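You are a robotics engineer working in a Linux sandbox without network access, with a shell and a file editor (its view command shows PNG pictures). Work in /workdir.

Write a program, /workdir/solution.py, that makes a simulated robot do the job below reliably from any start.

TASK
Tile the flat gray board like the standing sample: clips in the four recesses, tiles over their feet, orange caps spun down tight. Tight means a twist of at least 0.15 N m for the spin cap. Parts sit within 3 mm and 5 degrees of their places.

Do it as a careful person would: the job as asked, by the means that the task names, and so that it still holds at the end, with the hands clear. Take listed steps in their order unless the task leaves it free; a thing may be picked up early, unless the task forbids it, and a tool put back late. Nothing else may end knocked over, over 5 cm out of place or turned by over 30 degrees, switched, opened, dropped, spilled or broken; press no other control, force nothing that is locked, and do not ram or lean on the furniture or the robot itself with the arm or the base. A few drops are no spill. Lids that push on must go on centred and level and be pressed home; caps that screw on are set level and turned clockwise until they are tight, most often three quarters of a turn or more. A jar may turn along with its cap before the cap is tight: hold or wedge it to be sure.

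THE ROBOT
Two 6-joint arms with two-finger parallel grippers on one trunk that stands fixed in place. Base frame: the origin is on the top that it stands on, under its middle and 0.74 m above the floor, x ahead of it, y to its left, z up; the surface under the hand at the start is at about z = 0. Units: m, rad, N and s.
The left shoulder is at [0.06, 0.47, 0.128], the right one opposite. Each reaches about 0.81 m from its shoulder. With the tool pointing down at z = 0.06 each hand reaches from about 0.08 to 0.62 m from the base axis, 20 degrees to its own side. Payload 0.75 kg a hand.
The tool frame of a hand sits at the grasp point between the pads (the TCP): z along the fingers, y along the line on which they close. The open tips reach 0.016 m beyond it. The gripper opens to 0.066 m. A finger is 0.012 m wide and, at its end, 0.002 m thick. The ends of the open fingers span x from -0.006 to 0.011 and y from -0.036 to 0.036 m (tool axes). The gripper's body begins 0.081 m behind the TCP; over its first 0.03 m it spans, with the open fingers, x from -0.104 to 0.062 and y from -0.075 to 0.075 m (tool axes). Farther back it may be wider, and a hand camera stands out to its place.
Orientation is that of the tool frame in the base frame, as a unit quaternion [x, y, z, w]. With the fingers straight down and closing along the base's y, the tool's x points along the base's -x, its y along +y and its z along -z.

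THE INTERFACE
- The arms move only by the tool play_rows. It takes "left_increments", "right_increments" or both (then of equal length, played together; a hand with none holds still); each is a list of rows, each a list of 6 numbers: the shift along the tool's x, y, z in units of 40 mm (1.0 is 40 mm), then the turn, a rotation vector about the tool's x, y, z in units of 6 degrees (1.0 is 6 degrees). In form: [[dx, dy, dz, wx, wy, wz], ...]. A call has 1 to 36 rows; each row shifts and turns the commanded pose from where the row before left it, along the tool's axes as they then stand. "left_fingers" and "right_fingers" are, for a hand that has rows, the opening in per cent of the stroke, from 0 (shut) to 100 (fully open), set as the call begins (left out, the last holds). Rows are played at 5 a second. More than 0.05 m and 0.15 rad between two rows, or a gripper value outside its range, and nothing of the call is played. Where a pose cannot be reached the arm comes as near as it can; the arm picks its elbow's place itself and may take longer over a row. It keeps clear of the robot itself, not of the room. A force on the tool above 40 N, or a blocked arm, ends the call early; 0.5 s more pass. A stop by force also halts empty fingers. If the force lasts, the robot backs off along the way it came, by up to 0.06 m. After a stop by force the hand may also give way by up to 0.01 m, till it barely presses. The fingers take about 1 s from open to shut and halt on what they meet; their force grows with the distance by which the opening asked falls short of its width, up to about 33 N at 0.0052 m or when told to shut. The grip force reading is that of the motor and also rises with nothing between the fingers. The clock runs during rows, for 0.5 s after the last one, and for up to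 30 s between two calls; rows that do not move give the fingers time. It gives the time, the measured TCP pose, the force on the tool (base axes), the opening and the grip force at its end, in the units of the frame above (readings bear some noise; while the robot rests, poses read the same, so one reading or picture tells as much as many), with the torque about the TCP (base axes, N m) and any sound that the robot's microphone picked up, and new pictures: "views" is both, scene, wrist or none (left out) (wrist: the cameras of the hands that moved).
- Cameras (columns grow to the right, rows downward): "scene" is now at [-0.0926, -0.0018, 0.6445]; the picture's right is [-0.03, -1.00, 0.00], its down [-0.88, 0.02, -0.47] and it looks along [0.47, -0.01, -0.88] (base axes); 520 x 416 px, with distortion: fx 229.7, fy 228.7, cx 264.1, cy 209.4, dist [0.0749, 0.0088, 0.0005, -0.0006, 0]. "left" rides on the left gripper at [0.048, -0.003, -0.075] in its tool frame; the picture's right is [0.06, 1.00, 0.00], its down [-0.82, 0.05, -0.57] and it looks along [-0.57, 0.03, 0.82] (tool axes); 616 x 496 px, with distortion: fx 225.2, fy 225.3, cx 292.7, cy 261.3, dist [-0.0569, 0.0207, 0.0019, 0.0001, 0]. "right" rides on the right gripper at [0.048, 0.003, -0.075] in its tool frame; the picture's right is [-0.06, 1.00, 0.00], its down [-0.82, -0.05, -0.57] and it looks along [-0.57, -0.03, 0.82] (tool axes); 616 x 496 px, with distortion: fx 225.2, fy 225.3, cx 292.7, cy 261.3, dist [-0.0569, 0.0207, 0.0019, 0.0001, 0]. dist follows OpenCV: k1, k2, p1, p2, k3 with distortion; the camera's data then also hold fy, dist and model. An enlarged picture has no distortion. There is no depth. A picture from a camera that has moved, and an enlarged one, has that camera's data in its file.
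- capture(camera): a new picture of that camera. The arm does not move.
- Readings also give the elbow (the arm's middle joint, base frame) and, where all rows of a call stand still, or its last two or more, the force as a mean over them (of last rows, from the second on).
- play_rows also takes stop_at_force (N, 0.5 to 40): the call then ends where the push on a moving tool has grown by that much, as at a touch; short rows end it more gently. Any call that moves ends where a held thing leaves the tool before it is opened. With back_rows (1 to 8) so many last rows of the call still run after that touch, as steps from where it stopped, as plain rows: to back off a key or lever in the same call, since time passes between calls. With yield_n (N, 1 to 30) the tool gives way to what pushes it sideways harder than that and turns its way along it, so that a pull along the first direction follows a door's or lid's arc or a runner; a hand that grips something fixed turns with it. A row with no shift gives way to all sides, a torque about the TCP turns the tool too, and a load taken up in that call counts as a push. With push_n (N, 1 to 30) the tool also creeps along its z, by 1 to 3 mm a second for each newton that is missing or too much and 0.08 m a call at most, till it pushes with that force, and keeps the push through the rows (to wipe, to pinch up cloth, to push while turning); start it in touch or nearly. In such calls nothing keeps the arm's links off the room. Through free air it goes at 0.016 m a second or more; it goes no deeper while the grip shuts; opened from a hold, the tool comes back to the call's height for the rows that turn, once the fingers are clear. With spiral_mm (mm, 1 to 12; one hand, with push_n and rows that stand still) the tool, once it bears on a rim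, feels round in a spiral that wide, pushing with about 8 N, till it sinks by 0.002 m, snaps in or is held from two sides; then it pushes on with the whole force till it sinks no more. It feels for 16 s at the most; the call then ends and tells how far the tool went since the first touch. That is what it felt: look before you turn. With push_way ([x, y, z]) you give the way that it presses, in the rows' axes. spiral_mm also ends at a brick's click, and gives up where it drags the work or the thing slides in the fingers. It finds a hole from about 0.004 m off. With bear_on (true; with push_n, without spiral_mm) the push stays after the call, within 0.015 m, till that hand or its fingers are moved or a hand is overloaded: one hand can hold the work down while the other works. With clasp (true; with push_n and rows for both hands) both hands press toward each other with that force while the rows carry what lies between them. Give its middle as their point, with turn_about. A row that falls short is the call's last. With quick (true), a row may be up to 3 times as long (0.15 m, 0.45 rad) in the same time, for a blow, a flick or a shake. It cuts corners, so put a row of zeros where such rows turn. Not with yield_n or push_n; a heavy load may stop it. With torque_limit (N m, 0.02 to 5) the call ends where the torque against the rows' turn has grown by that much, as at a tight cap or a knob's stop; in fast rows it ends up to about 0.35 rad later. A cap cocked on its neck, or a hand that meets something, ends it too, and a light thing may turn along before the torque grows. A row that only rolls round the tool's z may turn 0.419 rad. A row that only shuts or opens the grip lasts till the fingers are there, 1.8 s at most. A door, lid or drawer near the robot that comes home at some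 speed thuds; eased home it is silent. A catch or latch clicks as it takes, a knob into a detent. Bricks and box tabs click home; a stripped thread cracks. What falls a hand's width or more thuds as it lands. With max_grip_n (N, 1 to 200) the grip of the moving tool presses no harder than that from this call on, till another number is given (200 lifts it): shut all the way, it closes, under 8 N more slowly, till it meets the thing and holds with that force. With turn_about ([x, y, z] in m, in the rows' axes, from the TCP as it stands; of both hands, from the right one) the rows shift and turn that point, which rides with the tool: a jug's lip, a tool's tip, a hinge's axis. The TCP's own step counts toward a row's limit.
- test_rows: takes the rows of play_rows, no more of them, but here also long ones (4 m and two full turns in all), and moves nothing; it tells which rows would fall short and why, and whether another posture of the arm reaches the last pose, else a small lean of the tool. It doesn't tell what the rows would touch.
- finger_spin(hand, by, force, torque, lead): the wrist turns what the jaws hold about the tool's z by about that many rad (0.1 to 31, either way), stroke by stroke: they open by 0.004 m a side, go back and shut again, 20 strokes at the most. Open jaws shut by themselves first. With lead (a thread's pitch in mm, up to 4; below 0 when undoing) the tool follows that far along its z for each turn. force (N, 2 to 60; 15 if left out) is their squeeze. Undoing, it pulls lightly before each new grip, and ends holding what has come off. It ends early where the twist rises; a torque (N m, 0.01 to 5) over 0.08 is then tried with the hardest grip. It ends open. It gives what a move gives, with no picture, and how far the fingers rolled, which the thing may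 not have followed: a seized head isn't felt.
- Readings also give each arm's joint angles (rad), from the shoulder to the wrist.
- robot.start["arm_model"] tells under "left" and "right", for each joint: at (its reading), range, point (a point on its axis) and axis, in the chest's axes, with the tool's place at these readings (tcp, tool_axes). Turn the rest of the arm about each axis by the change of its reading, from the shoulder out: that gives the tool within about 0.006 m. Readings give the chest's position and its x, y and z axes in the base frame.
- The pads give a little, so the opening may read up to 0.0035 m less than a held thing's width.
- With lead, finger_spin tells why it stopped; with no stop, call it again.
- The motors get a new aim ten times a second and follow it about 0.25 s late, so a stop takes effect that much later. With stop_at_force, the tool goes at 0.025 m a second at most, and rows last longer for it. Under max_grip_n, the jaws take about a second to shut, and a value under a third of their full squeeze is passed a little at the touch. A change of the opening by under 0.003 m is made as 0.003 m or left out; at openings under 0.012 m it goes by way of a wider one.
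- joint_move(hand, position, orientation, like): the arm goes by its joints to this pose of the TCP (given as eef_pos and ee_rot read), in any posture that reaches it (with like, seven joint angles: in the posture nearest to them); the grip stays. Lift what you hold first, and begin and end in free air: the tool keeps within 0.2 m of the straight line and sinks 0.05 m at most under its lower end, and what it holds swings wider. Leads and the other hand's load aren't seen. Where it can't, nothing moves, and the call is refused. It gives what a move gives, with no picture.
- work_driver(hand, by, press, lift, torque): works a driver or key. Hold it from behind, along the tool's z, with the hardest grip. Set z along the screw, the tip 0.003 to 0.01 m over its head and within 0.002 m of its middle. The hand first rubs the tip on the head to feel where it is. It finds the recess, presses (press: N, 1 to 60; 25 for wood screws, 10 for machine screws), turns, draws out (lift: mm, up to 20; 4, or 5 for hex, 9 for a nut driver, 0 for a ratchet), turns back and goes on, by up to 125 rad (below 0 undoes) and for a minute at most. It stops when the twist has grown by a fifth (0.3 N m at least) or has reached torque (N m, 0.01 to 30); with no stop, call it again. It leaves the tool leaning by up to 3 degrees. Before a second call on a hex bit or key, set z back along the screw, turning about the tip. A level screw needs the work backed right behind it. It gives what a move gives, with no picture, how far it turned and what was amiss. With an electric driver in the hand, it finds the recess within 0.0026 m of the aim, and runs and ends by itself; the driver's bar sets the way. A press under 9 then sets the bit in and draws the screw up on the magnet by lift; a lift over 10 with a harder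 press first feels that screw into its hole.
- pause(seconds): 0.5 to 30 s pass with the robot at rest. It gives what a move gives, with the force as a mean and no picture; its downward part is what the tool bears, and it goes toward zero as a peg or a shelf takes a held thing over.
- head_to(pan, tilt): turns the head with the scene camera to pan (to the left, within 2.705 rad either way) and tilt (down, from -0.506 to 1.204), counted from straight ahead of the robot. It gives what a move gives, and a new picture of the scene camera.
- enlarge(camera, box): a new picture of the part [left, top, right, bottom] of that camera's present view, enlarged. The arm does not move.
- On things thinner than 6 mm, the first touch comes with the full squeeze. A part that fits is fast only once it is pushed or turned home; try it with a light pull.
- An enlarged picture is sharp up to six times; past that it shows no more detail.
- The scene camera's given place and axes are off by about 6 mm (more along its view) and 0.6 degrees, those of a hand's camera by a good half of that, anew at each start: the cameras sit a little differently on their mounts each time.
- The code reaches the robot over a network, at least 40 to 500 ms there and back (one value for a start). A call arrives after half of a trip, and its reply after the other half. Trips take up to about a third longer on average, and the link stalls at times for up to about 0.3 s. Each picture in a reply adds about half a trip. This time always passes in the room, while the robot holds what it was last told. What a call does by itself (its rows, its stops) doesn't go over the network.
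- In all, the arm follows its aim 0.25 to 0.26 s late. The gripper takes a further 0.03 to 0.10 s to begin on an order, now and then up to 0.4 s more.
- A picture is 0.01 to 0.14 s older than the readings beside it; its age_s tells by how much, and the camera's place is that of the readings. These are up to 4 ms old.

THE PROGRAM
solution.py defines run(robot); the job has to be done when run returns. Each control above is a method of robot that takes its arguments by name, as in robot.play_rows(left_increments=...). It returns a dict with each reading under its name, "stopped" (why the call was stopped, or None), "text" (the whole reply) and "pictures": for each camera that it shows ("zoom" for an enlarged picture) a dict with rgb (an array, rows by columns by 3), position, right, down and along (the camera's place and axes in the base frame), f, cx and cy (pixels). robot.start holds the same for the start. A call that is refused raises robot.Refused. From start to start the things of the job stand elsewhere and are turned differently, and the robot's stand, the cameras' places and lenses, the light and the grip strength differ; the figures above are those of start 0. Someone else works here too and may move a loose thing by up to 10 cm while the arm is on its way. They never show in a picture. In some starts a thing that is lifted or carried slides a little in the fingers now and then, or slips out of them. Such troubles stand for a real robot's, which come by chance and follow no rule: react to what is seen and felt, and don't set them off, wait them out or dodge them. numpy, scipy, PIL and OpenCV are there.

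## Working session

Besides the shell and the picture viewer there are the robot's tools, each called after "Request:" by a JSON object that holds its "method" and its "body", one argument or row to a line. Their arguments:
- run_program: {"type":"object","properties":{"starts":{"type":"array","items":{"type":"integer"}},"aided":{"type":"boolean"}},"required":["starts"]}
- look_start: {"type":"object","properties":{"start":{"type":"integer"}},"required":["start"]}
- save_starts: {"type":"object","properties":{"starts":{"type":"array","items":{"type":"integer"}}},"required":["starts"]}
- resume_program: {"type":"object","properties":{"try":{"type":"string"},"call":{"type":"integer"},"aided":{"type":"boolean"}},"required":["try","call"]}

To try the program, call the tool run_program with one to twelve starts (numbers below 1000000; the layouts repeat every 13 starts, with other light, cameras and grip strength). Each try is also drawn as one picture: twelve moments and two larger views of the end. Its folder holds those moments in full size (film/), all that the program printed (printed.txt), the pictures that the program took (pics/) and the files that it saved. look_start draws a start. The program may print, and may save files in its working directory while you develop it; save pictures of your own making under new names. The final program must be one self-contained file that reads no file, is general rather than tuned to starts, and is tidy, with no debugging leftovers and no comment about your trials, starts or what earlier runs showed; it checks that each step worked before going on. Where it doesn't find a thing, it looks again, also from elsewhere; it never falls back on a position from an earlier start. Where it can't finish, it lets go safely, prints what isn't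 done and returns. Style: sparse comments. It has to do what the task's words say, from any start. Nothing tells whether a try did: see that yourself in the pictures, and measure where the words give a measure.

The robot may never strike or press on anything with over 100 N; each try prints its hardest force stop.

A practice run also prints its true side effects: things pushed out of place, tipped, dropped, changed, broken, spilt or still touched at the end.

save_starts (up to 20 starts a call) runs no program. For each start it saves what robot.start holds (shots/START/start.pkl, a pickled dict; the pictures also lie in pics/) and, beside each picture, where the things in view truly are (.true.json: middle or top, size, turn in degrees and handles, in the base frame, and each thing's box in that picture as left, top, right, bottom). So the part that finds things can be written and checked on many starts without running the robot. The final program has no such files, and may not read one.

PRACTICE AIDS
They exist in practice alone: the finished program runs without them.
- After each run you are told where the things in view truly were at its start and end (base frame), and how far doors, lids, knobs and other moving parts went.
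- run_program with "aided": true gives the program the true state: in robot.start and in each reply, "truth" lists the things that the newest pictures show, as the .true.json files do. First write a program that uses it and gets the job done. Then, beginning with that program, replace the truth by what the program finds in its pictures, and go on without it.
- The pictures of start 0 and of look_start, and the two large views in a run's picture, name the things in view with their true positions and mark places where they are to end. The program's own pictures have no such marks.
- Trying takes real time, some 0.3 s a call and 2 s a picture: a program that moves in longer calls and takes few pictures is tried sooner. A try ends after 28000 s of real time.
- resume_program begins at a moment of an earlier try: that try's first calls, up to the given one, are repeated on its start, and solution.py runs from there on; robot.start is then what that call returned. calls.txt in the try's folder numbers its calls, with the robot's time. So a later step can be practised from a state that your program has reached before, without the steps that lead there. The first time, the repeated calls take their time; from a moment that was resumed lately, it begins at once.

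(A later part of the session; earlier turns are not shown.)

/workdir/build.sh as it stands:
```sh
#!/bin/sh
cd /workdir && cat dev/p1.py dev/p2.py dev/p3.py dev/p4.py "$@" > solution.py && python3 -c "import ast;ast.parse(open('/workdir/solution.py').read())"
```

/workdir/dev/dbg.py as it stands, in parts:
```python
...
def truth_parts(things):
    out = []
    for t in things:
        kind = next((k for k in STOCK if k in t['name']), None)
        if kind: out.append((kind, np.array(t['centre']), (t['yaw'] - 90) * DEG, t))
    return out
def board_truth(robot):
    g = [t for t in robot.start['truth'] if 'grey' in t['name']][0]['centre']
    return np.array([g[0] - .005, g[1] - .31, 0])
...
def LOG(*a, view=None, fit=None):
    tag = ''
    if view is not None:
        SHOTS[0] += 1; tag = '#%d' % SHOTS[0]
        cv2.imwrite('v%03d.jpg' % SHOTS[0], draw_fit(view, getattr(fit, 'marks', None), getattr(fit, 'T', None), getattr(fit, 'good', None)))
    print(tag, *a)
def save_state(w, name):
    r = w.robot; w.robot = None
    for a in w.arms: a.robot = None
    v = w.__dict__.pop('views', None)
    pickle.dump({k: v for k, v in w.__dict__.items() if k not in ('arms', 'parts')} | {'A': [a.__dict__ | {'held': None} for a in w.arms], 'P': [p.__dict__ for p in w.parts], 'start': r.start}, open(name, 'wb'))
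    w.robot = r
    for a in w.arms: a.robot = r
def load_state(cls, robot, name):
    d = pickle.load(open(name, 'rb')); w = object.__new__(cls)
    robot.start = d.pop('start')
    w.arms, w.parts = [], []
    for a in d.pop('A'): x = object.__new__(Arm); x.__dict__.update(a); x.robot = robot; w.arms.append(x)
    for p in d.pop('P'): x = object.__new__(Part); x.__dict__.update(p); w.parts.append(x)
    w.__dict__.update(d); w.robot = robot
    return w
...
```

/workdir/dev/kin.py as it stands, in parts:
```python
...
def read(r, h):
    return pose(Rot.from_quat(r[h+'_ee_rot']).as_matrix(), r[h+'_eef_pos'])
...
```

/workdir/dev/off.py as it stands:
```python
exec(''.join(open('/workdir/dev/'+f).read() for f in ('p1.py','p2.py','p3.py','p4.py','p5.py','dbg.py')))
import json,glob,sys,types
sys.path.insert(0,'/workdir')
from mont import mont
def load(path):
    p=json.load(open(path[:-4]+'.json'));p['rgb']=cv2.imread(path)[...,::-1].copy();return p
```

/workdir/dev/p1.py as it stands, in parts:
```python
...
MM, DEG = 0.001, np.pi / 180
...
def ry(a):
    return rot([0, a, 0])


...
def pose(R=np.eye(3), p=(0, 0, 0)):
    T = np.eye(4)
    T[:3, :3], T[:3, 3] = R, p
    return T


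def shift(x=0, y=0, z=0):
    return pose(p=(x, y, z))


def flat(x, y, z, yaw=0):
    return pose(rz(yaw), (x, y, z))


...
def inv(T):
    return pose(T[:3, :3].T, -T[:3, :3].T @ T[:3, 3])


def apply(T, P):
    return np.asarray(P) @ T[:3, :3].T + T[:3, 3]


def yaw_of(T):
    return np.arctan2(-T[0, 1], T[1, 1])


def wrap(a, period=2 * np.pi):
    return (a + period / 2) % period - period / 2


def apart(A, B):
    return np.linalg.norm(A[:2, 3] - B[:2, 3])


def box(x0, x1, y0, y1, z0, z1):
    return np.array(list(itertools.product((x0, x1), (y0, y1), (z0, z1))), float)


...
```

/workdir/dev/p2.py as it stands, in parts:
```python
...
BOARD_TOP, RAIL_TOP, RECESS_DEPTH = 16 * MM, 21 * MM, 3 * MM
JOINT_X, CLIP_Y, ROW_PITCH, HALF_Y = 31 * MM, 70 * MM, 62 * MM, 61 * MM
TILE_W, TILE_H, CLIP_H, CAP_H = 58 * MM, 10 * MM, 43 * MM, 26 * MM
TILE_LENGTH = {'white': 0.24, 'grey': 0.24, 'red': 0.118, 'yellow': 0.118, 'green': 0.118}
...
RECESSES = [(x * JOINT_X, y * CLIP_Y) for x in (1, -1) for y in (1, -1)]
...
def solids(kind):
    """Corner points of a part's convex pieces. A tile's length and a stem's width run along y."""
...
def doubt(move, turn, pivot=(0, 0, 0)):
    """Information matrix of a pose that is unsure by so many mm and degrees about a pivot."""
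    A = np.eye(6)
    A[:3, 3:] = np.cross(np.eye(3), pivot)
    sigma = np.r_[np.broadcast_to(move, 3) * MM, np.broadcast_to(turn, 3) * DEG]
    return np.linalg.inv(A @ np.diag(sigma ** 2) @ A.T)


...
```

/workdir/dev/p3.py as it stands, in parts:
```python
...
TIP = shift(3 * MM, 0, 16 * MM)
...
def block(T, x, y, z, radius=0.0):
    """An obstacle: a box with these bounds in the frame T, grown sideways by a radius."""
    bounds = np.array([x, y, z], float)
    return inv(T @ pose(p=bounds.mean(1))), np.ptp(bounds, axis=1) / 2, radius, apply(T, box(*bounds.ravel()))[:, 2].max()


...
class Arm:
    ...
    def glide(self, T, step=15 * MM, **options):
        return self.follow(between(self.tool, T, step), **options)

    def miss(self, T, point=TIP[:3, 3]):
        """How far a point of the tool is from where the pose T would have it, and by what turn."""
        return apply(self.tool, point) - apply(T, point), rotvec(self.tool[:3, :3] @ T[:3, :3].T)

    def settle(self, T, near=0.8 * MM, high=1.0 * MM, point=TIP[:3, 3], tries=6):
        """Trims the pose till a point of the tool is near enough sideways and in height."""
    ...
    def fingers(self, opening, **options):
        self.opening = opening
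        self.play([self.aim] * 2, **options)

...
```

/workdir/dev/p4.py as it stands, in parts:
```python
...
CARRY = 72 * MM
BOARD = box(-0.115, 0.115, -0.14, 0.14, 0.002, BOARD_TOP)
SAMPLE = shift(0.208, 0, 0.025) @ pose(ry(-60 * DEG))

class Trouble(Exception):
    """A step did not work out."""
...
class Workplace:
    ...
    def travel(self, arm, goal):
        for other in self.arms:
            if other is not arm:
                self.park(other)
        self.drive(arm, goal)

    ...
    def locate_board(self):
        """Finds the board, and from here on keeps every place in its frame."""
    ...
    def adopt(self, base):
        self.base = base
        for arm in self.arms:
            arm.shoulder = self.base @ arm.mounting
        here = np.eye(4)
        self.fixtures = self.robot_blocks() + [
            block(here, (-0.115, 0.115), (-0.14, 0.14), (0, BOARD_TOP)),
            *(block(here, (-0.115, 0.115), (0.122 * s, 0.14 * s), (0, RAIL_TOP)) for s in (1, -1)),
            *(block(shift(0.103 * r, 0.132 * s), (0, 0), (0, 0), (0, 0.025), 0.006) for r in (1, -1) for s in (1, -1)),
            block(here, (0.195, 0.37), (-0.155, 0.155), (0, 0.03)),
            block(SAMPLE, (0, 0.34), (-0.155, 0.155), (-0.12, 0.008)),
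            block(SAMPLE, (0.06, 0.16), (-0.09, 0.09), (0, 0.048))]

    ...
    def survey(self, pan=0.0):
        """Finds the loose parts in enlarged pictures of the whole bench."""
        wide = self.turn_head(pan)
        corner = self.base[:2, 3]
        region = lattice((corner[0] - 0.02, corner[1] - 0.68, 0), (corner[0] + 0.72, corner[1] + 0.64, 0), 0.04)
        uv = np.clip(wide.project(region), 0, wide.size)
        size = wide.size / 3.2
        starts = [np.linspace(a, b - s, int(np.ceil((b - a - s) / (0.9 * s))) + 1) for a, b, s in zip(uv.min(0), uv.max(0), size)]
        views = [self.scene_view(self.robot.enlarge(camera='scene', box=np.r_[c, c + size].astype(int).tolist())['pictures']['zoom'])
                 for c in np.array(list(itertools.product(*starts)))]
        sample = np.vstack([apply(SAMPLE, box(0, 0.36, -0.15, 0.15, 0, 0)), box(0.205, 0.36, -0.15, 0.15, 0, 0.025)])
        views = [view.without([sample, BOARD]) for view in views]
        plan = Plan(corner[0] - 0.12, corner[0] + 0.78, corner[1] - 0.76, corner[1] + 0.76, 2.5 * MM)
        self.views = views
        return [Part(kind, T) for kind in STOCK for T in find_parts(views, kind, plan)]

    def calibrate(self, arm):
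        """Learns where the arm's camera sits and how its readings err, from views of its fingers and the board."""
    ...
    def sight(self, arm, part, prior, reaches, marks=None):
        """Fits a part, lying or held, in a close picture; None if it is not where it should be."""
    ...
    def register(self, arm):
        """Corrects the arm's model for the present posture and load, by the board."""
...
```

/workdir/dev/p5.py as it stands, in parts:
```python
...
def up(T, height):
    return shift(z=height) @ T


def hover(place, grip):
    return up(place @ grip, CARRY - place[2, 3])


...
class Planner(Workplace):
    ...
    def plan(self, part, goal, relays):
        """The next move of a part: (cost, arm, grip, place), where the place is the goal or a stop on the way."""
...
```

```bash
cd /workdir && python3 - <<'E'
s=open('dev/p4.py').read()
s=s.replace("SAMPLE = shift(0.208, 0, 0.025) @ pose(ry(-60 * DEG))","SAMPLE = shift(0.2625, 0, 0.1194) @ pose(ry(-60 * DEG))")
s=s.replace('''            block(SAMPLE, (0, 0.34), (-0.155, 0.155), (-0.12, 0.008)),
            block(SAMPLE, (0.06, 0.16), (-0.09, 0.09), (0, 0.048))]''','''            block(SAMPLE, (-0.115, 0.23), (-0.15, 0.15), (-0.12, 0.002)),
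            *(block(SAMPLE, (x, x), (y, y), (0, 0.031), 0.015) for x, y in RECESSES)]''')
s=s.replace("apply(SAMPLE, box(0, 0.36, -0.15, 0.15, 0, 0))","apply(SAMPLE, box(-0.11, 0.25, -0.15, 0.15, 0, 0))")
open('dev/p4.py','w').write(s)
E
cat > dev/p6.py <<'E'


# ---------------------------------------------------------------- moving parts

GRIP_WIDTH = {'clip': (0.4 * MM, 13 * MM), 'cap': (20 * MM, 31 * MM)}


def height_of(kind):
    return np.vstack(solids(kind))[:, 2].max()


class Handler(Planner):
    """Picks parts up and sets them down, checking each step."""

    def holds(self, arm, part):
        low, high = GRIP_WIDTH.get(part.kind, (53 * MM, 60 * MM))
        return low < arm.width < high

    def pick(self, part, arm, grip):
        arm.opening = grip.opening
        self.travel(arm, hover(part.T, grip.T))
        above = height_of(part.kind) - (grip.T @ TIP)[2, 3] + 8 * MM
        for height, prior, reaches in ((above, doubt((5, 5, 2), (0.5, 0.5, 8)), (6, 4, 2.5, 1.5, 1, 1)),
                                       (0, doubt((2, 2, 1), (0.5, 0.5, 2)), (3, 2, 1.5, 1, 1))):
            fit = self.sight(arm, part, prior, reaches)
            if fit is None:
                raise Trouble(f'a {part.kind} part is no longer in its place')
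            part.T = fit.T
            arm.glide(up(part.T @ grip.T, height + 2 * MM))
        arm.settle(part.T @ grip.T, 1.5 * MM, 1.2 * MM)
        ST(arm, part.T @ grip.T, 'grasp')
        arm.fingers(0)
        ST(arm, part.T @ grip.T, 'shut')
        if not self.holds(arm, part):
            raise Trouble(f'the fingers missed a {part.kind} part')
        part.in_hand, arm.held = inv(arm.tool) @ part.T, part
        part.in_hand[1, 3] = inv(grip.T)[1, 3]
        arm.glide(hover(part.T, grip.T))
        ST(arm, hover(part.T, grip.T), 'lifted')
        self.check_hold(arm)

    def check_hold(self, arm):
        """Measures anew how the part sits in the fingers."""
        part = arm.held
        turn = (2, 2, 0.1) if part.kind == 'cap' else (2.5, 0.4, 1)
        fit = self.holds(arm, part) and self.sight(arm, part, doubt(2, turn, apply(inv(part.in_hand), TIP[:3, 3])), (4, 2.5, 1.5, 1, 1))
        if not fit:
            raise Trouble(f'a {part.kind} part slipped')
        part.in_hand = inv(arm.tool) @ fit.T

    def carry(self, arm, place, height):
        """Takes the held part to this height over a place."""
        self.travel(arm, hover(place, inv(arm.held.in_hand)))
        ST(arm, hover(place, inv(arm.held.in_hand)), 'over')
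        arm.glide(up(place @ inv(arm.held.in_hand), height))
        if arm.held.kind in TILE_LENGTH:
            self.register(arm)
        self.check_hold(arm)

    def lower(self, arm, place, near, high=1.2 * MM, tries=6):
        """Brings the held part to a place nearby; tells whether it got down that far."""
        T, origin = place @ inv(arm.held.in_hand), arm.held.in_hand[:3, 3]
        if abs(arm.miss(T, origin)[0][2]) > 6 * MM:
            arm.glide(up(T, 1.5 * MM), 8 * MM)
            ST(arm, T, 'glid', origin)
        arm.settle(T, near, high, origin, tries)
        ST(arm, T, 'lowered', origin)
        return arm.miss(T, origin)[0][2] < high + 0.5 * MM

    def release(self, arm, opening):
        part = arm.held
        part.T = arm.tool @ part.in_hand
        arm.fingers(opening)
        part.in_hand = arm.held = None
        arm.glide(up(arm.tool, CARRY - part.T[2, 3]))

    def set_down(self, arm, place, opening):
        part = arm.held
        self.carry(arm, place, 8 * MM)
        self.lower(arm, place, 3 * MM, 0.8 * MM)
        self.release(arm, opening)
        part.T = flat(*part.T[:2, 3], place[2, 3], yaw_of(part.T))

    def fetch(self, kind, goal):
        """Ends with a part of this kind in a hand that can fit it at the goal."""
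        for _ in range(4):
            loose = sorted((p for p in self.parts if p.kind == kind and not p.done), key=lambda p: apart(p.T, goal))
            moves = sorted(((self.plan(p, goal, False), p) for p in loose), key=lambda m: m[0][0] if m[0] else np.inf)
            direct = bool(moves and moves[0][0])
            move, part = moves[0] if direct else next(((m, p) for p in loose for m in [self.plan(p, goal, True)] if m), (None, None))
            if move is None:
                break
            _, arm, grip, place = move
            LOG('fetch', kind, part.T[:3, 3] * 1000, arm.hand, 'direct' if direct else 'relay', place[:3, 3] * 1000, 'lean %.0f' % (np.arccos(-grip.T[2, 2]) / DEG), 'y %.0f' % ((grip.T @ TIP)[1, 3] * 1000), 'cost %.1f' % move[0])
            self.pick(part, arm, grip)
            if direct:
                return arm, grip, place
            self.set_down(arm, place, grip.opening)
        raise Trouble(f'no {kind} part can be got at')


# ---------------------------------------------------------------- the job

SEARCH = np.array([(0, 0), (1, 0), (-1, 0), (0, 1), (0, -1), (0, 0)]) * 0.9 * MM


class Job(Handler):

    def seat_clip(self, x, y):
        floor = BOARD_TOP - RECESS_DEPTH
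        arm, grip, place = self.fetch('clip', shift(x + 0.3 * MM * np.sign(x), y, floor))
        part = arm.held
        self.carry(arm, place, 11 * MM)
        for dx, dy in SEARCH:
            self.lower(arm, shift(dx, dy, 6 * MM) @ place, 0.6 * MM, 2 * MM)
            if self.lower(arm, shift(dx, dy) @ place, 1.5 * MM, 0.9 * MM, 4):
                break
        self.release(arm, grip.opening)
        part.T = place
        fit = self.sight(arm, part, doubt(2, (4, 4, 3)), (2.5, 1.5, 1, 1), seated_marks)
        TRUTH(self, arm, part.kind, fit.T if fit else place)
        part.T, part.done = flat(*fit.T[:2, 3], floor, yaw_of(fit.T)), True

    def lay_half(self, kind, y):
        stems = [p.T[0, 3] for p in self.parts if p.kind == 'clip' and p.T[1, 3] * y > 0]
        arm, grip, place = self.fetch(kind, shift(np.mean(stems), y, BOARD_TOP))
        part = arm.held
        entry = CLIP_H - RECESS_DEPTH
        self.carry(arm, place, entry + 8 * MM)
        for dx, _ in SEARCH[[0, 1, 2, 0]]:
            self.lower(arm, shift(dx, 0, entry + 3 * MM) @ place, 0.6 * MM, 1.8 * MM)
            TRUTH(self, arm, part.kind, arm.tool @ part.in_hand)
            if self.lower(arm, shift(dx, 0, entry - 4 * MM) @ place, 2 * MM, 2 * MM, 3):
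                break
        self.lower(arm, up(place, 5 * MM), 0.8 * MM, 2 * MM)
        self.register(arm)
        self.check_hold(arm)
        self.lower(arm, up(place, 3 * MM), 0.6 * MM, 1.5 * MM)
        self.lower(arm, place, 1.5 * MM, 0.7 * MM, 4)
        self.release(arm, grip.opening)
        arm.fix = np.eye(4)
        fit = self.sight(arm, part, doubt(2, 2), (2.5, 1.5, 1, 1))
        TRUTH(self, arm, part.kind, fit.T if fit else place)
        part.T, part.done = flat(*fit.T[:2, 3], BOARD_TOP, yaw_of(fit.T)), True

    def lay_long(self, kind, x):
        arm, grip, place = self.fetch(kind, shift(x + 10 * MM * np.sign(x), 0, BOARD_TOP))
        part = arm.held
        self.carry(arm, place, 14 * MM)
        self.lower(arm, up(place, 8 * MM), 0.7 * MM, 2 * MM)
        TRUTH(self, arm, part.kind, arm.tool @ part.in_hand)
        self.lower(arm, place, 1.5 * MM, 0.7 * MM, 4)
        self.release(arm, grip.opening)
        arm.fix = np.eye(4)
        fit = self.sight(arm, part, doubt(2, 2), (2.5, 1.5, 1, 1))
        TRUTH(self, arm, part.kind, fit.T if fit else place)
        part.T, part.done = flat(*fit.T[:2, 3], BOARD_TOP, yaw_of(fit.T)), True
E
python3 - <<'E'
s=open('/workdir/dev/dbg.py').read()
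s+='''
def ST(arm, T=None, tag='', point=TIP[:3, 3]):
    m = '' if T is None else np.r_[arm.miss(T, point)[0] * 1000, arm.miss(T, point)[1] / DEG]
    print('   ', tag, arm.hand[0], 'c%d' % arm.robot.calls, 't', arm.reply['t'], apply(arm.tool, point) * 1000, m, 'F', arm.force, 'w %.1f' % (arm.width * 1000), arm.reply['stopped'] or '')
def TRUTH(w, arm, kind, T):
    things = w.robot.last_truth
    if things:
        c = [t for t in truth_parts(things) if t[0] == kind]
        if c:
            B = w.robot.B
            t = min(c, key=lambda t: np.linalg.norm((t[1] - B - T[:3, 3])[:2]))
            print('    TRUTH', kind, (t[1] - B) * 1000, 'yaw', round(wrap(t[2], np.pi) / DEG), 'tilt', t[3]['tilt'], t[3]['foot_top_z'], {k: v for k, v in t[3].items() if k not in ('name', 'centre', 'size', 'yaw', 'tilt', 'foot_top_z', 'box')}, ' est', T[:3, 3] * 1000, round(wrap(yaw_of(T), np.pi) / DEG, 1))
class Counting:
    def __init__(s, robot):
        s.inner, s.start, s.Refused, s.calls = robot, robot.start, robot.Refused, 0
        s.last_truth = robot.start.get('truth')
        try: s.B = board_truth(robot)
        except Exception: s.B = None
    def __getattr__(s, name):
        def call(**k):
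            r = getattr(s.inner, name)(**k); s.calls += 1
            if r.get('pictures'): s.last_truth = r.get('truth')
            if r.get('stopped') or 'out of reach' in r['text'] or 'sound' in r['text']: print('    !! c%d' % s.calls, name, r.get('stopped'), [l for l in r['text'].split('\\n') if not l.startswith(('left_', 'right_', 'chest', 'head', 't:', 'truth'))])
            return r
        return call
def checkpoint(w):
    w.B, w.calls = w.robot.B, w.robot.calls
    save_state(w, 'state%d.pkl' % w.robot.calls); print('CHECKPOINT', w.robot.calls, max(a.reply['t'] for a in w.arms), 'cpu %.0f' % time.process_time())
def resume(robot, name):
    robot = Counting(robot); w = load_state(Job, robot, name); robot.B, robot.calls = w.B, w.calls
    return w
'''
open('/workdir/dev/dbg.py','w').write(s)
E
cat > dev/x4.py <<'E'
def run(robot):
    w = Job(Counting(robot))
    w.locate_board()
    w.parts = w.survey()
    print([(p.kind, (p.T[:2, 3] * 1000).round()) for p in w.parts])
    for a in w.arms: w.calibrate(a)
    checkpoint(w)
    for x, y in sorted(RECESSES, key=lambda r: -r[1]):
        w.seat_clip(x, y); checkpoint(w)
    for kind, y in (('red', HALF_Y), ('yellow', -HALF_Y)):
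        w.lay_half(kind, y); checkpoint(w)
    for x in (ROW_PITCH, -ROW_PITCH):
        w.lay_long('white', x); checkpoint(w)
E
sed -i 's#dev/p4.py "#dev/p4.py dev/p5.py dev/p6.py "#' build.sh; sed -i "s/'p5.py','dbg.py'/'p5.py','p6.py','dbg.py'/" dev/off.py; ./build.sh dev/dbg.py dev/x4.py; python3 tmp/t10.py 0 10 7 | grep -v white
```

```text
layout 0 [0.32 0.1  0.  ]
   clip  (416,-99) r c3.1 y0 ln0 op40 22 13 -> (139,60) l c0.1 y0 ln0 op40 26 10 ->
   clip  (465,-205) r c3.1 y0 ln0 op40 18 18 -> (139,60) l c0.1 y0 ln0 op40 10 8 ->
   clip  (486,-263) r c1.7 y0 ln7 op40 22 14 ->
   clip  (479,-42) r c8.2 y0 ln22 op40 9 7 -> (399,-99) r c0.1 y0 ln0 op40 16 13 ->
   red  (305,-379) r c6.1 y0 ln0 op66 21 23 -> (239,60) l c2.3 y-18 ln0 op66 26 26 ->
   yellow  (165,-44) l c3.4 y34 ln0 op66 12 7 ->
   cap  (479,100) l c2.6 y0 ln7 op50 14 17 -> (379,100) l c0.0 y0 ln0 op50 2 3 ->
   cap  (363,-253) r c2.7 y0 ln0 op50 16 12 -> (159,-59) l c0.0 y0 ln0 op50 14 12 ->
   cap  (493,-143) r c2.8 y0 ln0 op50 16 16 -> (159,-59) l c0.0 y0 ln0 op50 12 9 ->
   cap  (510,-335) r c0.0 y0 ln0 op50 20 19 ->
   79s
layout 10 [ 0.32 -0.1   0.  ]
   clip  (372,-439) r c0.0 y0 ln0 op40 6 21 ->
   clip  (520,-421) r c0.0 y0 ln0 op40 22 22 ->
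   clip  (378,-509) r c0.2 y0 ln0 op40 25 22 ->
   clip  (465,-56) r c4.8 y0 ln22 op40 11 3 -> (399,-99) r c0.0 y0 ln0 op40 4 6 ->
   red  (254,-539) r c2.2 y-18 ln0 op66 20 28 ->
   yellow  (156,-249) r c1.7 y-18 ln0 op66 32 9 ->
   cap  (513,-619) r c0.0 y0 ln0 op50 25 28 ->
   cap  (443,-347) r c0.0 y0 ln0 op50 15 16 ->
   cap  (522,-327) r c0.1 y0 ln0 op50 20 18 ->
   cap  (416,-263) r c0.1 y0 ln0 op50 6 7 ->
   11s
layout 7 [0.32 0.   0.  ]
   clip  (457,31) l c2.9 y0 ln14 op40 24 5 ->
   clip  (540,-353) r c1.9 y0 ln7 op40 12 21 ->
   clip  (493,-442) r c0.0 y0 ln0 op40 25 18 ->
   clip  (465,-141) r c2.4 y0 ln14 op40 10 8 ->
   red  (280,-430) r c2.7 y18 ln7 op66 17 25 ->
   yellow  (271,-208) r c1.5 y18 ln0 op66 9 7 ->
   cap  (131,-59) l c0.0 y0 ln0 op50 5 11 ->
   cap  (456,110) l c0.9 y0 ln0 op50 16 16 ->
   cap  (474,-268) r c0.0 y0 ln0 op50 12 10 ->
   cap  (660,-375) r c4.8 y0 ln14 op50 19 14 -> (399,-199) r c0.0 y0 ln0 op50 3 7 ->
   10s
```

Request:
{"method": "run_program", "body": {
  "starts": [1,3,9,12],
  "aided": true
}}

```text
start 1: the program crashed; ended at 117 s after 42 calls; force stops 0; side effects: none; picture: runs/011_start1/film.png
truly, at the start (base frame, m): red half tile middle [0.376, -0.382, 0.005], turned -105.0 degrees; yellow half tile middle [0.202, -0.225, 0.005], turned 10.0 degrees; white long tile middle [0.114, 0.221, 0.005], turned -115.0 degrees; white long tile middle [0.521, 0.301, 0.005], turned -118.0 degrees; leveling clip middle [0.373, -0.153, 0.022], turned -91.0 degrees; leveling clip middle [0.463, -0.083, 0.022], turned 103.0 degrees; leveling clip middle [0.317, -0.199, 0.022], turned 124.0 degrees; leveling clip middle [0.41, -0.199, 0.022], turned 118.0 degrees; spin cap middle [0.563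, -0.229, 0.013], turned -165.0 degrees; spin cap middle [0.183, -0.034, 0.013], turned -14.0 degrees; spin cap middle [0.42, -0.262, 0.013], turned 47.0 degrees; spin cap middle [0.456, -0.481, 0.013], turned 101.0 degrees; green half tile middle [0.255, -0.315, 0.005], turned 0.0 degrees; grey long tile middle [0.325, 0.31, 0.005], turned -90.0 degrees
truly, at the end (base frame, m): red half tile middle [0.376, -0.382, 0.005], turned -105.0 degrees; yellow half tile middle [0.202, -0.225, 0.005], turned 10.0 degrees; white long tile middle [0.114, 0.221, 0.005], turned -115.0 degrees; white long tile middle [0.521, 0.301, 0.005], turned -118.0 degrees; leveling clip middle [0.373, -0.153, 0.022], turned -91.0 degrees; leveling clip middle [0.463, -0.083, 0.022], turned 103.0 degrees; leveling clip middle [0.317, -0.199, 0.022], turned 124.0 degrees; leveling clip middle [0.41, -0.199, 0.022], turned 118.0 degrees; spin cap middle [0.563, -0.229, 0.013], turned -165.0 degrees; spin cap middle [0.183, -0.034, 0.013], turned -14.0 degrees; spin cap middle [0.42, -0.262, 0.013], turned 47.0 degrees; spin cap middle [0.456, -0.481, 0.013], turned 101.0 degrees; green half tile middle [0.255, -0.315, 0.005], turned 0.0 degrees; grey long tile middle [0.325, 0.31, 0.005], turned -90.0 degrees
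[('clip', array([143., -84.])), ('clip', array([  54., -153.])), ('clip', array([  -2., -199.])), ('clip', array([  90., -200.])), ('cap', array([ 243., -229.])), ('cap', array([ 136., -481.])), ('cap', array([ 100., -262.])), ('cap', array([-137.,  -34.])), ('white', array([-206.,  221.])), ('white', array([200., 301.])), ('grey', array([  4., 309.])), ('red', array([  56., -381.])), ('yellow', array([-118., -225.])), ('green', array([ -65., -315.]))]
 left board [-3.77 -5.01  0.73 -0.99  0.26  0.44] 1.0 743
 left board [ 0.16  0.62  0.07  0.01 -0.07  0.05] 1.0 772
 left board [-0.02  0.28 -0.69  0.06  0.3   0.02] 1.0 502
 left board [-0.52  0.67  0.34 -0.13 -0.06 -0.05] 1.0 600
 left board [-0.33  0.13 -0.15 -0.15 -0.27 -0.02] 1.0 779
 left board [ 0.15 -0.18  0.01  0.05 -0.11 -0.08] 1.0 749
 left board [ 0.02  0.07 -0.26  0.05 -0.03  0.04] 1.0 724
 right board [ 2.42 -0.03 -0.84 -0.93 -1.61  0.17] 1.0 765
 right board [-0.64  0.43  0.43  0.23  0.28  0.01] 1.0 502
 right board [ 0.12 -0.75  0.06 -0.11 -0.11  0.03] 1.0 753
 right board [0.42 0.44 0.15 0.07 0.1  0.01] 1.0 617
 right board [ 0.29  0.24 -0.39 -0.15 -0.23  0.02] 1.0 777
 right board [-0.09 -0.07 -0.31 -0.03 -0.17 -0.01] 1.0 755
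 right board [ 0.19  0.02  0.11  0.05 -0.05 -0.03] 1.0 729
Traceback (most recent call last):
  File "solution.py", line 1250, in run
    checkpoint(w)
    ~~~~~~~~~~^^^
  File "solution.py", line 1240, in checkpoint
    save_state(w, 'state%d.pkl' % w.robot.calls); print('CHECKPOINT', w.robot.calls, max(a.reply['t'] for a in w.arms), 'cpu %.0f' % time.process_time())
    ~~~~~~~~~~^^^^^^^^^^^^^^^^^^^^^^^^^^^^^^^^^^
  File "solution.py", line 1196, in save_state
    pickle.dump({k: v for k, v in w.__dict__.items() if k not in ('arms', 'parts')} | {'A': [a.__dict__ | {'held': None} for a in w.arms], 'P': [p.__dict__ for p in w.parts], 'start': r.start}, open(name, 'wb'))
    ~~~~~~~~~~~^^^^^^^^^^^^^^^^^^^^^^^^^^^^^^^^^^^^^^^^^^^^^^^^^^^^^^^^^^^^^^^^^^^^^^^^^^^^^^^^^^^^^^^^^^^^^^^^^^^^^^^^^^^^^^^^^^^^^^^^^^^^^^^^^^^^^^^^^^^^^^^^^^^^^^^^^^^^^^^^^^^^^^^^^^^^^^^^^^^^^^^^^^^^^^^^^^^^
_pickle.PicklingError: Can't pickle <class '<run_path>.View'>: import of module '<run_path>' failed

start 3: the program crashed; ended at 111 s after 42 calls; force stops 0; side effects: none; picture: runs/011_start3/film.png
truly, at the start (base frame, m): red half tile middle [0.458, -0.479, 0.005], turned 93.0 degrees; yellow half tile middle [0.299, -0.293, 0.005], turned -18.0 degrees; white long tile middle [0.168, 0.152, 0.005], turned 91.0 degrees; white long tile middle [0.494, 0.208, 0.005], turned -114.0 degrees; leveling clip middle [0.179, -0.266, 0.022], turned 40.0 degrees; leveling clip middle [0.074, -0.293, 0.022], turned -167.0 degrees; leveling clip middle [0.329, -0.489, 0.022], turned -118.0 degrees; leveling clip middle [0.426, -0.57, 0.022], turned -86.0 degrees; spin cap middle [0.476, 0.005, 0.013], turned -16.0 degrees; spin cap middle [0.468, -0.29, 0.013], turned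 -28.0 degrees; spin cap middle [0.467, -0.172, 0.013], turned -179.0 degrees; spin cap middle [0.298, -0.62, 0.013], turned -140.0 degrees; green half tile middle [0.255, -0.415, 0.005], turned 0.0 degrees; grey long tile middle [0.325, 0.21, 0.005], turned -90.0 degrees
truly, at the end (base frame, m): red half tile middle [0.458, -0.479, 0.005], turned 93.0 degrees; yellow half tile middle [0.299, -0.293, 0.005], turned -18.0 degrees; white long tile middle [0.168, 0.152, 0.005], turned 91.0 degrees; white long tile middle [0.494, 0.208, 0.005], turned -114.0 degrees; leveling clip middle [0.179, -0.266, 0.022], turned 40.0 degrees; leveling clip middle [0.074, -0.293, 0.022], turned -167.0 degrees; leveling clip middle [0.329, -0.489, 0.022], turned -118.0 degrees; leveling clip middle [0.426, -0.57, 0.022], turned -86.0 degrees; spin cap middle [0.476, 0.005, 0.013], turned -16.0 degrees; spin cap middle [0.468, -0.29, 0.013], turned -28.0 degrees; spin cap middle [0.467, -0.172, 0.013], turned -179.0 degrees; spin cap middle [0.298, -0.62, 0.013], turned -140.0 degrees; green half tile middle [0.255, -0.415, 0.005], turned 0.0 degrees; grey long tile middle [0.325, 0.21, 0.005], turned -90.0 degrees
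[('clip', array([-140., -167.])), ('clip', array([-246., -194.])), ('clip', array([  10., -390.])), ('clip', array([ 107., -472.])), ('cap', array([147., -72.])), ('cap', array([ 148., -190.])), ('cap', array([156., 105.])), ('cap', array([ -22., -520.])), ('white', array([-152.,  252.])), ('white', array([173., 308.])), ('grey', array([  4., 309.])), ('red', array([ 139., -379.])), ('yellow', array([ -21., -193.])), ('green', array([ -65., -315.]))]
 left board [ 8.75 10.18 -0.46  1.65  2.84  0.85] 1.0 762
 left board [ 0.28 -1.46 -0.39 -0.09  0.05 -0.08] 1.0 765
 left board [ 0.33 -0.18  0.14 -0.06  0.41 -0.04] 1.0 470
 left board [ 0.43 -0.6   0.3  -0.13 -0.04 -0.08] 1.0 655
 left board [ 0.1   0.59 -0.51  0.27 -0.38  0.04] 1.0 617
 left board [-0.04  0.19 -0.26  0.11  0.09 -0.07] 1.0 670
 left board [ 0.1   0.03  0.24 -0.09 -0.08  0.08] 1.0 746
 right board [14.21  2.28 -1.2  -1.68 -3.58  4.47] 1.0 664
 right board [-1.78 -0.77 -0.32  0.15  0.4   0.  ] 1.0 477
 right board [ 0.1  -0.2  -0.06 -0.23  0.07 -0.05] 1.0 757
 right board [ 0.44 -0.45  0.28  0.17  0.17  0.01] 1.0 542
 right board [ 0.19 -0.16 -0.1  -0.12 -0.12 -0.03] 1.0 758
 right board [ 0.49 -0.12 -0.11 -0.14 -0.39  0.07] 1.0 748
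 right board [-0.25 -0.1   0.08  0.04 -0.17 -0.08] 1.0 713
Traceback (most recent call last):
  File "solution.py", line 1250, in run
    checkpoint(w)
    ~~~~~~~~~~^^^
  File "solution.py", line 1240, in checkpoint
    save_state(w, 'state%d.pkl' % w.robot.calls); print('CHECKPOINT', w.robot.calls, max(a.reply['t'] for a in w.arms), 'cpu %.0f' % time.process_time())
    ~~~~~~~~~~^^^^^^^^^^^^^^^^^^^^^^^^^^^^^^^^^^
  File "solution.py", line 1196, in save_state
    pickle.dump({k: v for k, v in w.__dict__.items() if k not in ('arms', 'parts')} | {'A': [a.__dict__ | {'held': None} for a in w.arms], 'P': [p.__dict__ for p in w.parts], 'start': r.start}, open(name, 'wb'))
    ~~~~~~~~~~~^^^^^^^^^^^^^^^^^^^^^^^^^^^^^^^^^^^^^^^^^^^^^^^^^^^^^^^^^^^^^^^^^^^^^^^^^^^^^^^^^^^^^^^^^^^^^^^^^^^^^^^^^^^^^^^^^^^^^^^^^^^^^^^^^^^^^^^^^^^^^^^^^^^^^^^^^^^^^^^^^^^^^^^^^^^^^^^^^^^^^^^^^^^^^^^^^^^^
_pickle.PicklingError: Can't pickle <class '<run_path>.View'>: import of module '<run_path>' failed

start 9: the program crashed; ended at 122 s after 42 calls; force stops 0; side effects: none; picture: runs/011_start9/film.png
truly, at the start (base frame, m): red half tile middle [0.285, -0.409, 0.005], turned 178.0 degrees; yellow half tile middle [0.195, -0.218, 0.005], turned -21.0 degrees; white long tile middle [0.129, 0.287, 0.005], turned 13.0 degrees; white long tile middle [0.443, 0.362, 0.005], turned -69.0 degrees; leveling clip middle [0.183, -0.085, 0.022], turned -45.0 degrees; leveling clip middle [0.427, -0.554, 0.022], turned 167.0 degrees; leveling clip middle [0.523, -0.419, 0.022], turned 124.0 degrees; leveling clip middle [0.451, -0.334, 0.022], turned -116.0 degrees; spin cap middle [0.454, 0.071, 0.013], turned -120.0 degrees; spin cap middle [0.356, -0.192, 0.013],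 turned 72.0 degrees; spin cap middle [0.451, -0.185, 0.013], turned 147.0 degrees; spin cap middle [0.453, -0.272, 0.013], turned 71.0 degrees; green half tile middle [0.255, -0.315, 0.005], turned 0.0 degrees; grey long tile middle [0.325, 0.31, 0.005], turned -90.0 degrees
truly, at the end (base frame, m): red half tile middle [0.285, -0.409, 0.005], turned 178.0 degrees; yellow half tile middle [0.195, -0.218, 0.005], turned -21.0 degrees; white long tile middle [0.129, 0.287, 0.005], turned 13.0 degrees; white long tile middle [0.443, 0.362, 0.005], turned -69.0 degrees; leveling clip middle [0.183, -0.085, 0.022], turned -45.0 degrees; leveling clip middle [0.427, -0.554, 0.022], turned 167.0 degrees; leveling clip middle [0.523, -0.419, 0.022], turned 124.0 degrees; leveling clip middle [0.451, -0.334, 0.022], turned -116.0 degrees; spin cap middle [0.454, 0.071, 0.013], turned -120.0 degrees; spin cap middle [0.356, -0.192, 0.013], turned 72.0 degrees; spin cap middle [0.451, -0.185, 0.013], turned 147.0 degrees; spin cap middle [0.453, -0.272, 0.013], turned 71.0 degrees; green half tile middle [0.255, -0.315, 0.005], turned 0.0 degrees; grey long tile middle [0.325, 0.31, 0.005], turned -90.0 degrees
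[('clip', array([-137.,  -85.])), ('clip', array([ 132., -336.])), ('clip', array([ 204., -421.])), ('clip', array([ 108., -555.])), ('cap', array([ 131., -185.])), ('cap', array([ 133., -272.])), ('cap', array([134.,  71.])), ('cap', array([  36., -192.])), ('white', array([-192.,  287.])), ('white', array([123., 361.])), ('grey', array([  4., 309.])), ('red', array([ -34., -409.])), ('yellow', array([-126., -217.])), ('green', array([ -65., -315.]))]
 left board [ 1.59 19.34 -6.8   3.08  2.29 -2.18] 1.0 720
 left board [ 1.53 -1.21  1.53 -0.12 -0.38  0.1 ] 1.0 771
 left board [-0.17  0.34  0.17 -0.13  0.35  0.02] 1.0 487
 left board [ 0.73 -0.54  0.02 -0.08  0.09 -0.05] 1.0 609
 left board [ 0.35  0.31 -0.45  0.26 -0.49 -0.05] 0.99 778
 left board [ 0.09 -0.33 -0.51  0.01 -0.09  0.01] 1.0 758
 left board [-0.2  -0.02 -0.27 -0.   -0.11  0.01] 1.0 729
 right board [ 4.66 -9.84 -4.3  -2.02  1.65 -2.38] 1.0 781
 right board [-0.12 -0.94  0.47  0.    0.19  0.07] 1.0 522
 right board [ 1.58 -0.28  0.44 -0.21  0.06 -0.05] 1.0 760
 right board [-0.08 -0.53 -0.29 -0.03  0.2  -0.02] 1.0 652
 right board [ 0.24  0.3  -0.22 -0.24 -0.27 -0.03] 1.0 770
 right board [ 0.06 -0.17 -0.31 -0.16 -0.24 -0.04] 1.0 755
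 right board [ 0.25  0.15  0.26  0.13 -0.18 -0.01] 1.0 739
Traceback (most recent call last):
  File "solution.py", line 1250, in run
    checkpoint(w)
    ~~~~~~~~~~^^^
  File "solution.py", line 1240, in checkpoint
    save_state(w, 'state%d.pkl' % w.robot.calls); print('CHECKPOINT', w.robot.calls, max(a.reply['t'] for a in w.arms), 'cpu %.0f' % time.process_time())
    ~~~~~~~~~~^^^^^^^^^^^^^^^^^^^^^^^^^^^^^^^^^^
  File "solution.py", line 1196, in save_state
    pickle.dump({k: v for k, v in w.__dict__.items() if k not in ('arms', 'parts')} | {'A': [a.__dict__ | {'held': None} for a in w.arms], 'P': [p.__dict__ for p in w.parts], 'start': r.start}, open(name, 'wb'))
    ~~~~~~~~~~~^^^^^^^^^^^^^^^^^^^^^^^^^^^^^^^^^^^^^^^^^^^^^^^^^^^^^^^^^^^^^^^^^^^^^^^^^^^^^^^^^^^^^^^^^^^^^^^^^^^^^^^^^^^^^^^^^^^^^^^^^^^^^^^^^^^^^^^^^^^^^^^^^^^^^^^^^^^^^^^^^^^^^^^^^^^^^^^^^^^^^^^^^^^^^^^^^^^^
_pickle.PicklingError: Can't pickle <class '<run_path>.View'>: import of module '<run_path>' failed

start 12: the program crashed; ended at 117 s after 42 calls; force stops 0; side effects: none; picture: runs/011_start12/film.png
truly, at the start (base frame, m): red half tile middle [0.274, -0.429, 0.005], turned -179.0 degrees; yellow half tile middle [0.234, -0.219, 0.005], turned -7.0 degrees; white long tile middle [0.086, 0.243, 0.005], turned 119.0 degrees; white long tile middle [0.534, 0.35, 0.005], turned 158.0 degrees; leveling clip middle [0.18, -0.068, 0.022], turned -139.0 degrees; leveling clip middle [0.397, -0.179, 0.022], turned 136.0 degrees; leveling clip middle [0.346, -0.243, 0.022], turned 3.0 degrees; leveling clip middle [0.561, -0.264, 0.022], turned 160.0 degrees; spin cap middle [0.401, -0.412, 0.013], turned 122.0 degrees; spin cap middle [0.46, -0.118, 0.013], turned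 -19.0 degrees; spin cap middle [0.474, -0.178, 0.013], turned 99.0 degrees; spin cap middle [0.556, -0.358, 0.013], turned -110.0 degrees; green half tile middle [0.255, -0.315, 0.005], turned 0.0 degrees; grey long tile middle [0.325, 0.31, 0.005], turned -90.0 degrees
truly, at the end (base frame, m): red half tile middle [0.274, -0.429, 0.005], turned -179.0 degrees; yellow half tile middle [0.234, -0.219, 0.005], turned -7.0 degrees; white long tile middle [0.086, 0.243, 0.005], turned 119.0 degrees; white long tile middle [0.534, 0.35, 0.005], turned 158.0 degrees; leveling clip middle [0.18, -0.068, 0.022], turned -139.0 degrees; leveling clip middle [0.397, -0.179, 0.022], turned 136.0 degrees; leveling clip middle [0.346, -0.243, 0.022], turned 3.0 degrees; leveling clip middle [0.561, -0.264, 0.022], turned 160.0 degrees; spin cap middle [0.401, -0.412, 0.013], turned 122.0 degrees; spin cap middle [0.46, -0.118, 0.013], turned -19.0 degrees; spin cap middle [0.474, -0.178, 0.013], turned 99.0 degrees; spin cap middle [0.556, -0.358, 0.013], turned -110.0 degrees; green half tile middle [0.255, -0.315, 0.005], turned 0.0 degrees; grey long tile middle [0.325, 0.31, 0.005], turned -90.0 degrees
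[('clip', array([-140.,  -68.])), ('clip', array([  26., -244.])), ('clip', array([  78., -179.])), ('clip', array([ 243., -264.])), ('cap', array([ 154., -178.])), ('cap', array([ 140., -118.])), ('cap', array([ 236., -358.])), ('cap', array([  82., -412.])), ('white', array([-234.,  243.])), ('white', array([213., 350.])), ('grey', array([  4., 310.])), ('red', array([ -46., -429.])), ('yellow', array([ -86., -219.])), ('green', array([ -65., -315.]))]
 left board [-14.14  10.47  -1.64  -0.39   3.09  -2.62] 1.0 743
 left board [ 1.62  0.59  0.4  -0.12 -0.74  0.05] 1.0 761
 left board [-0.61  0.46 -0.39 -0.02  0.32 -0.03] 1.0 487
 left board [ 0.15 -0.59  0.13 -0.   -0.04 -0.13] 1.0 583
 left board [ 0.34 -0.03 -0.52 -0.02 -0.35 -0.01] 1.0 778
 left board [-0.1  -0.3   0.02  0.08  0.   -0.  ] 1.0 756
 left board [ 0.25  0.07  0.08 -0.03 -0.18  0.08] 1.0 721
 right board [-4.52  7.44 -1.06 -0.05  0.72 -1.02] 1.0 727
 right board [-0.19  0.43 -0.27 -0.14  0.79  0.03] 1.0 482
 right board [ 0.27 -0.41  0.44 -0.11  0.02 -0.09] 1.0 746
 right board [-0.08  0.4   0.06 -0.05 -0.06  0.06] 1.0 581
 right board [ 0.02  0.27 -0.14 -0.28 -0.14  0.06] 1.0 791
 right board [ 0.54 -0.32 -0.27 -0.09 -0.32  0.06] 1.0 777
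 right board [-0.1  -0.21 -0.16 -0.07 -0.15 -0.03] 1.0 715
Traceback (most recent call last):
  File "solution.py", line 1250, in run
    checkpoint(w)
    ~~~~~~~~~~^^^
  File "solution.py", line 1240, in checkpoint
    save_state(w, 'state%d.pkl' % w.robot.calls); print('CHECKPOINT', w.robot.calls, max(a.reply['t'] for a in w.arms), 'cpu %.0f' % time.process_time())
    ~~~~~~~~~~^^^^^^^^^^^^^^^^^^^^^^^^^^^^^^^^^^
  File "solution.py", line 1196, in save_state
    pickle.dump({k: v for k, v in w.__dict__.items() if k not in ('arms', 'parts')} | {'A': [a.__dict__ | {'held': None} for a in w.arms], 'P': [p.__dict__ for p in w.parts], 'start': r.start}, open(name, 'wb'))
    ~~~~~~~~~~~^^^^^^^^^^^^^^^^^^^^^^^^^^^^^^^^^^^^^^^^^^^^^^^^^^^^^^^^^^^^^^^^^^^^^^^^^^^^^^^^^^^^^^^^^^^^^^^^^^^^^^^^^^^^^^^^^^^^^^^^^^^^^^^^^^^^^^^^^^^^^^^^^^^^^^^^^^^^^^^^^^^^^^^^^^^^^^^^^^^^^^^^^^^^^^^^^^^^
_pickle.PicklingError: Can't pickle <class '<run_path>.View'>: import of module '<run_path>' failed
```

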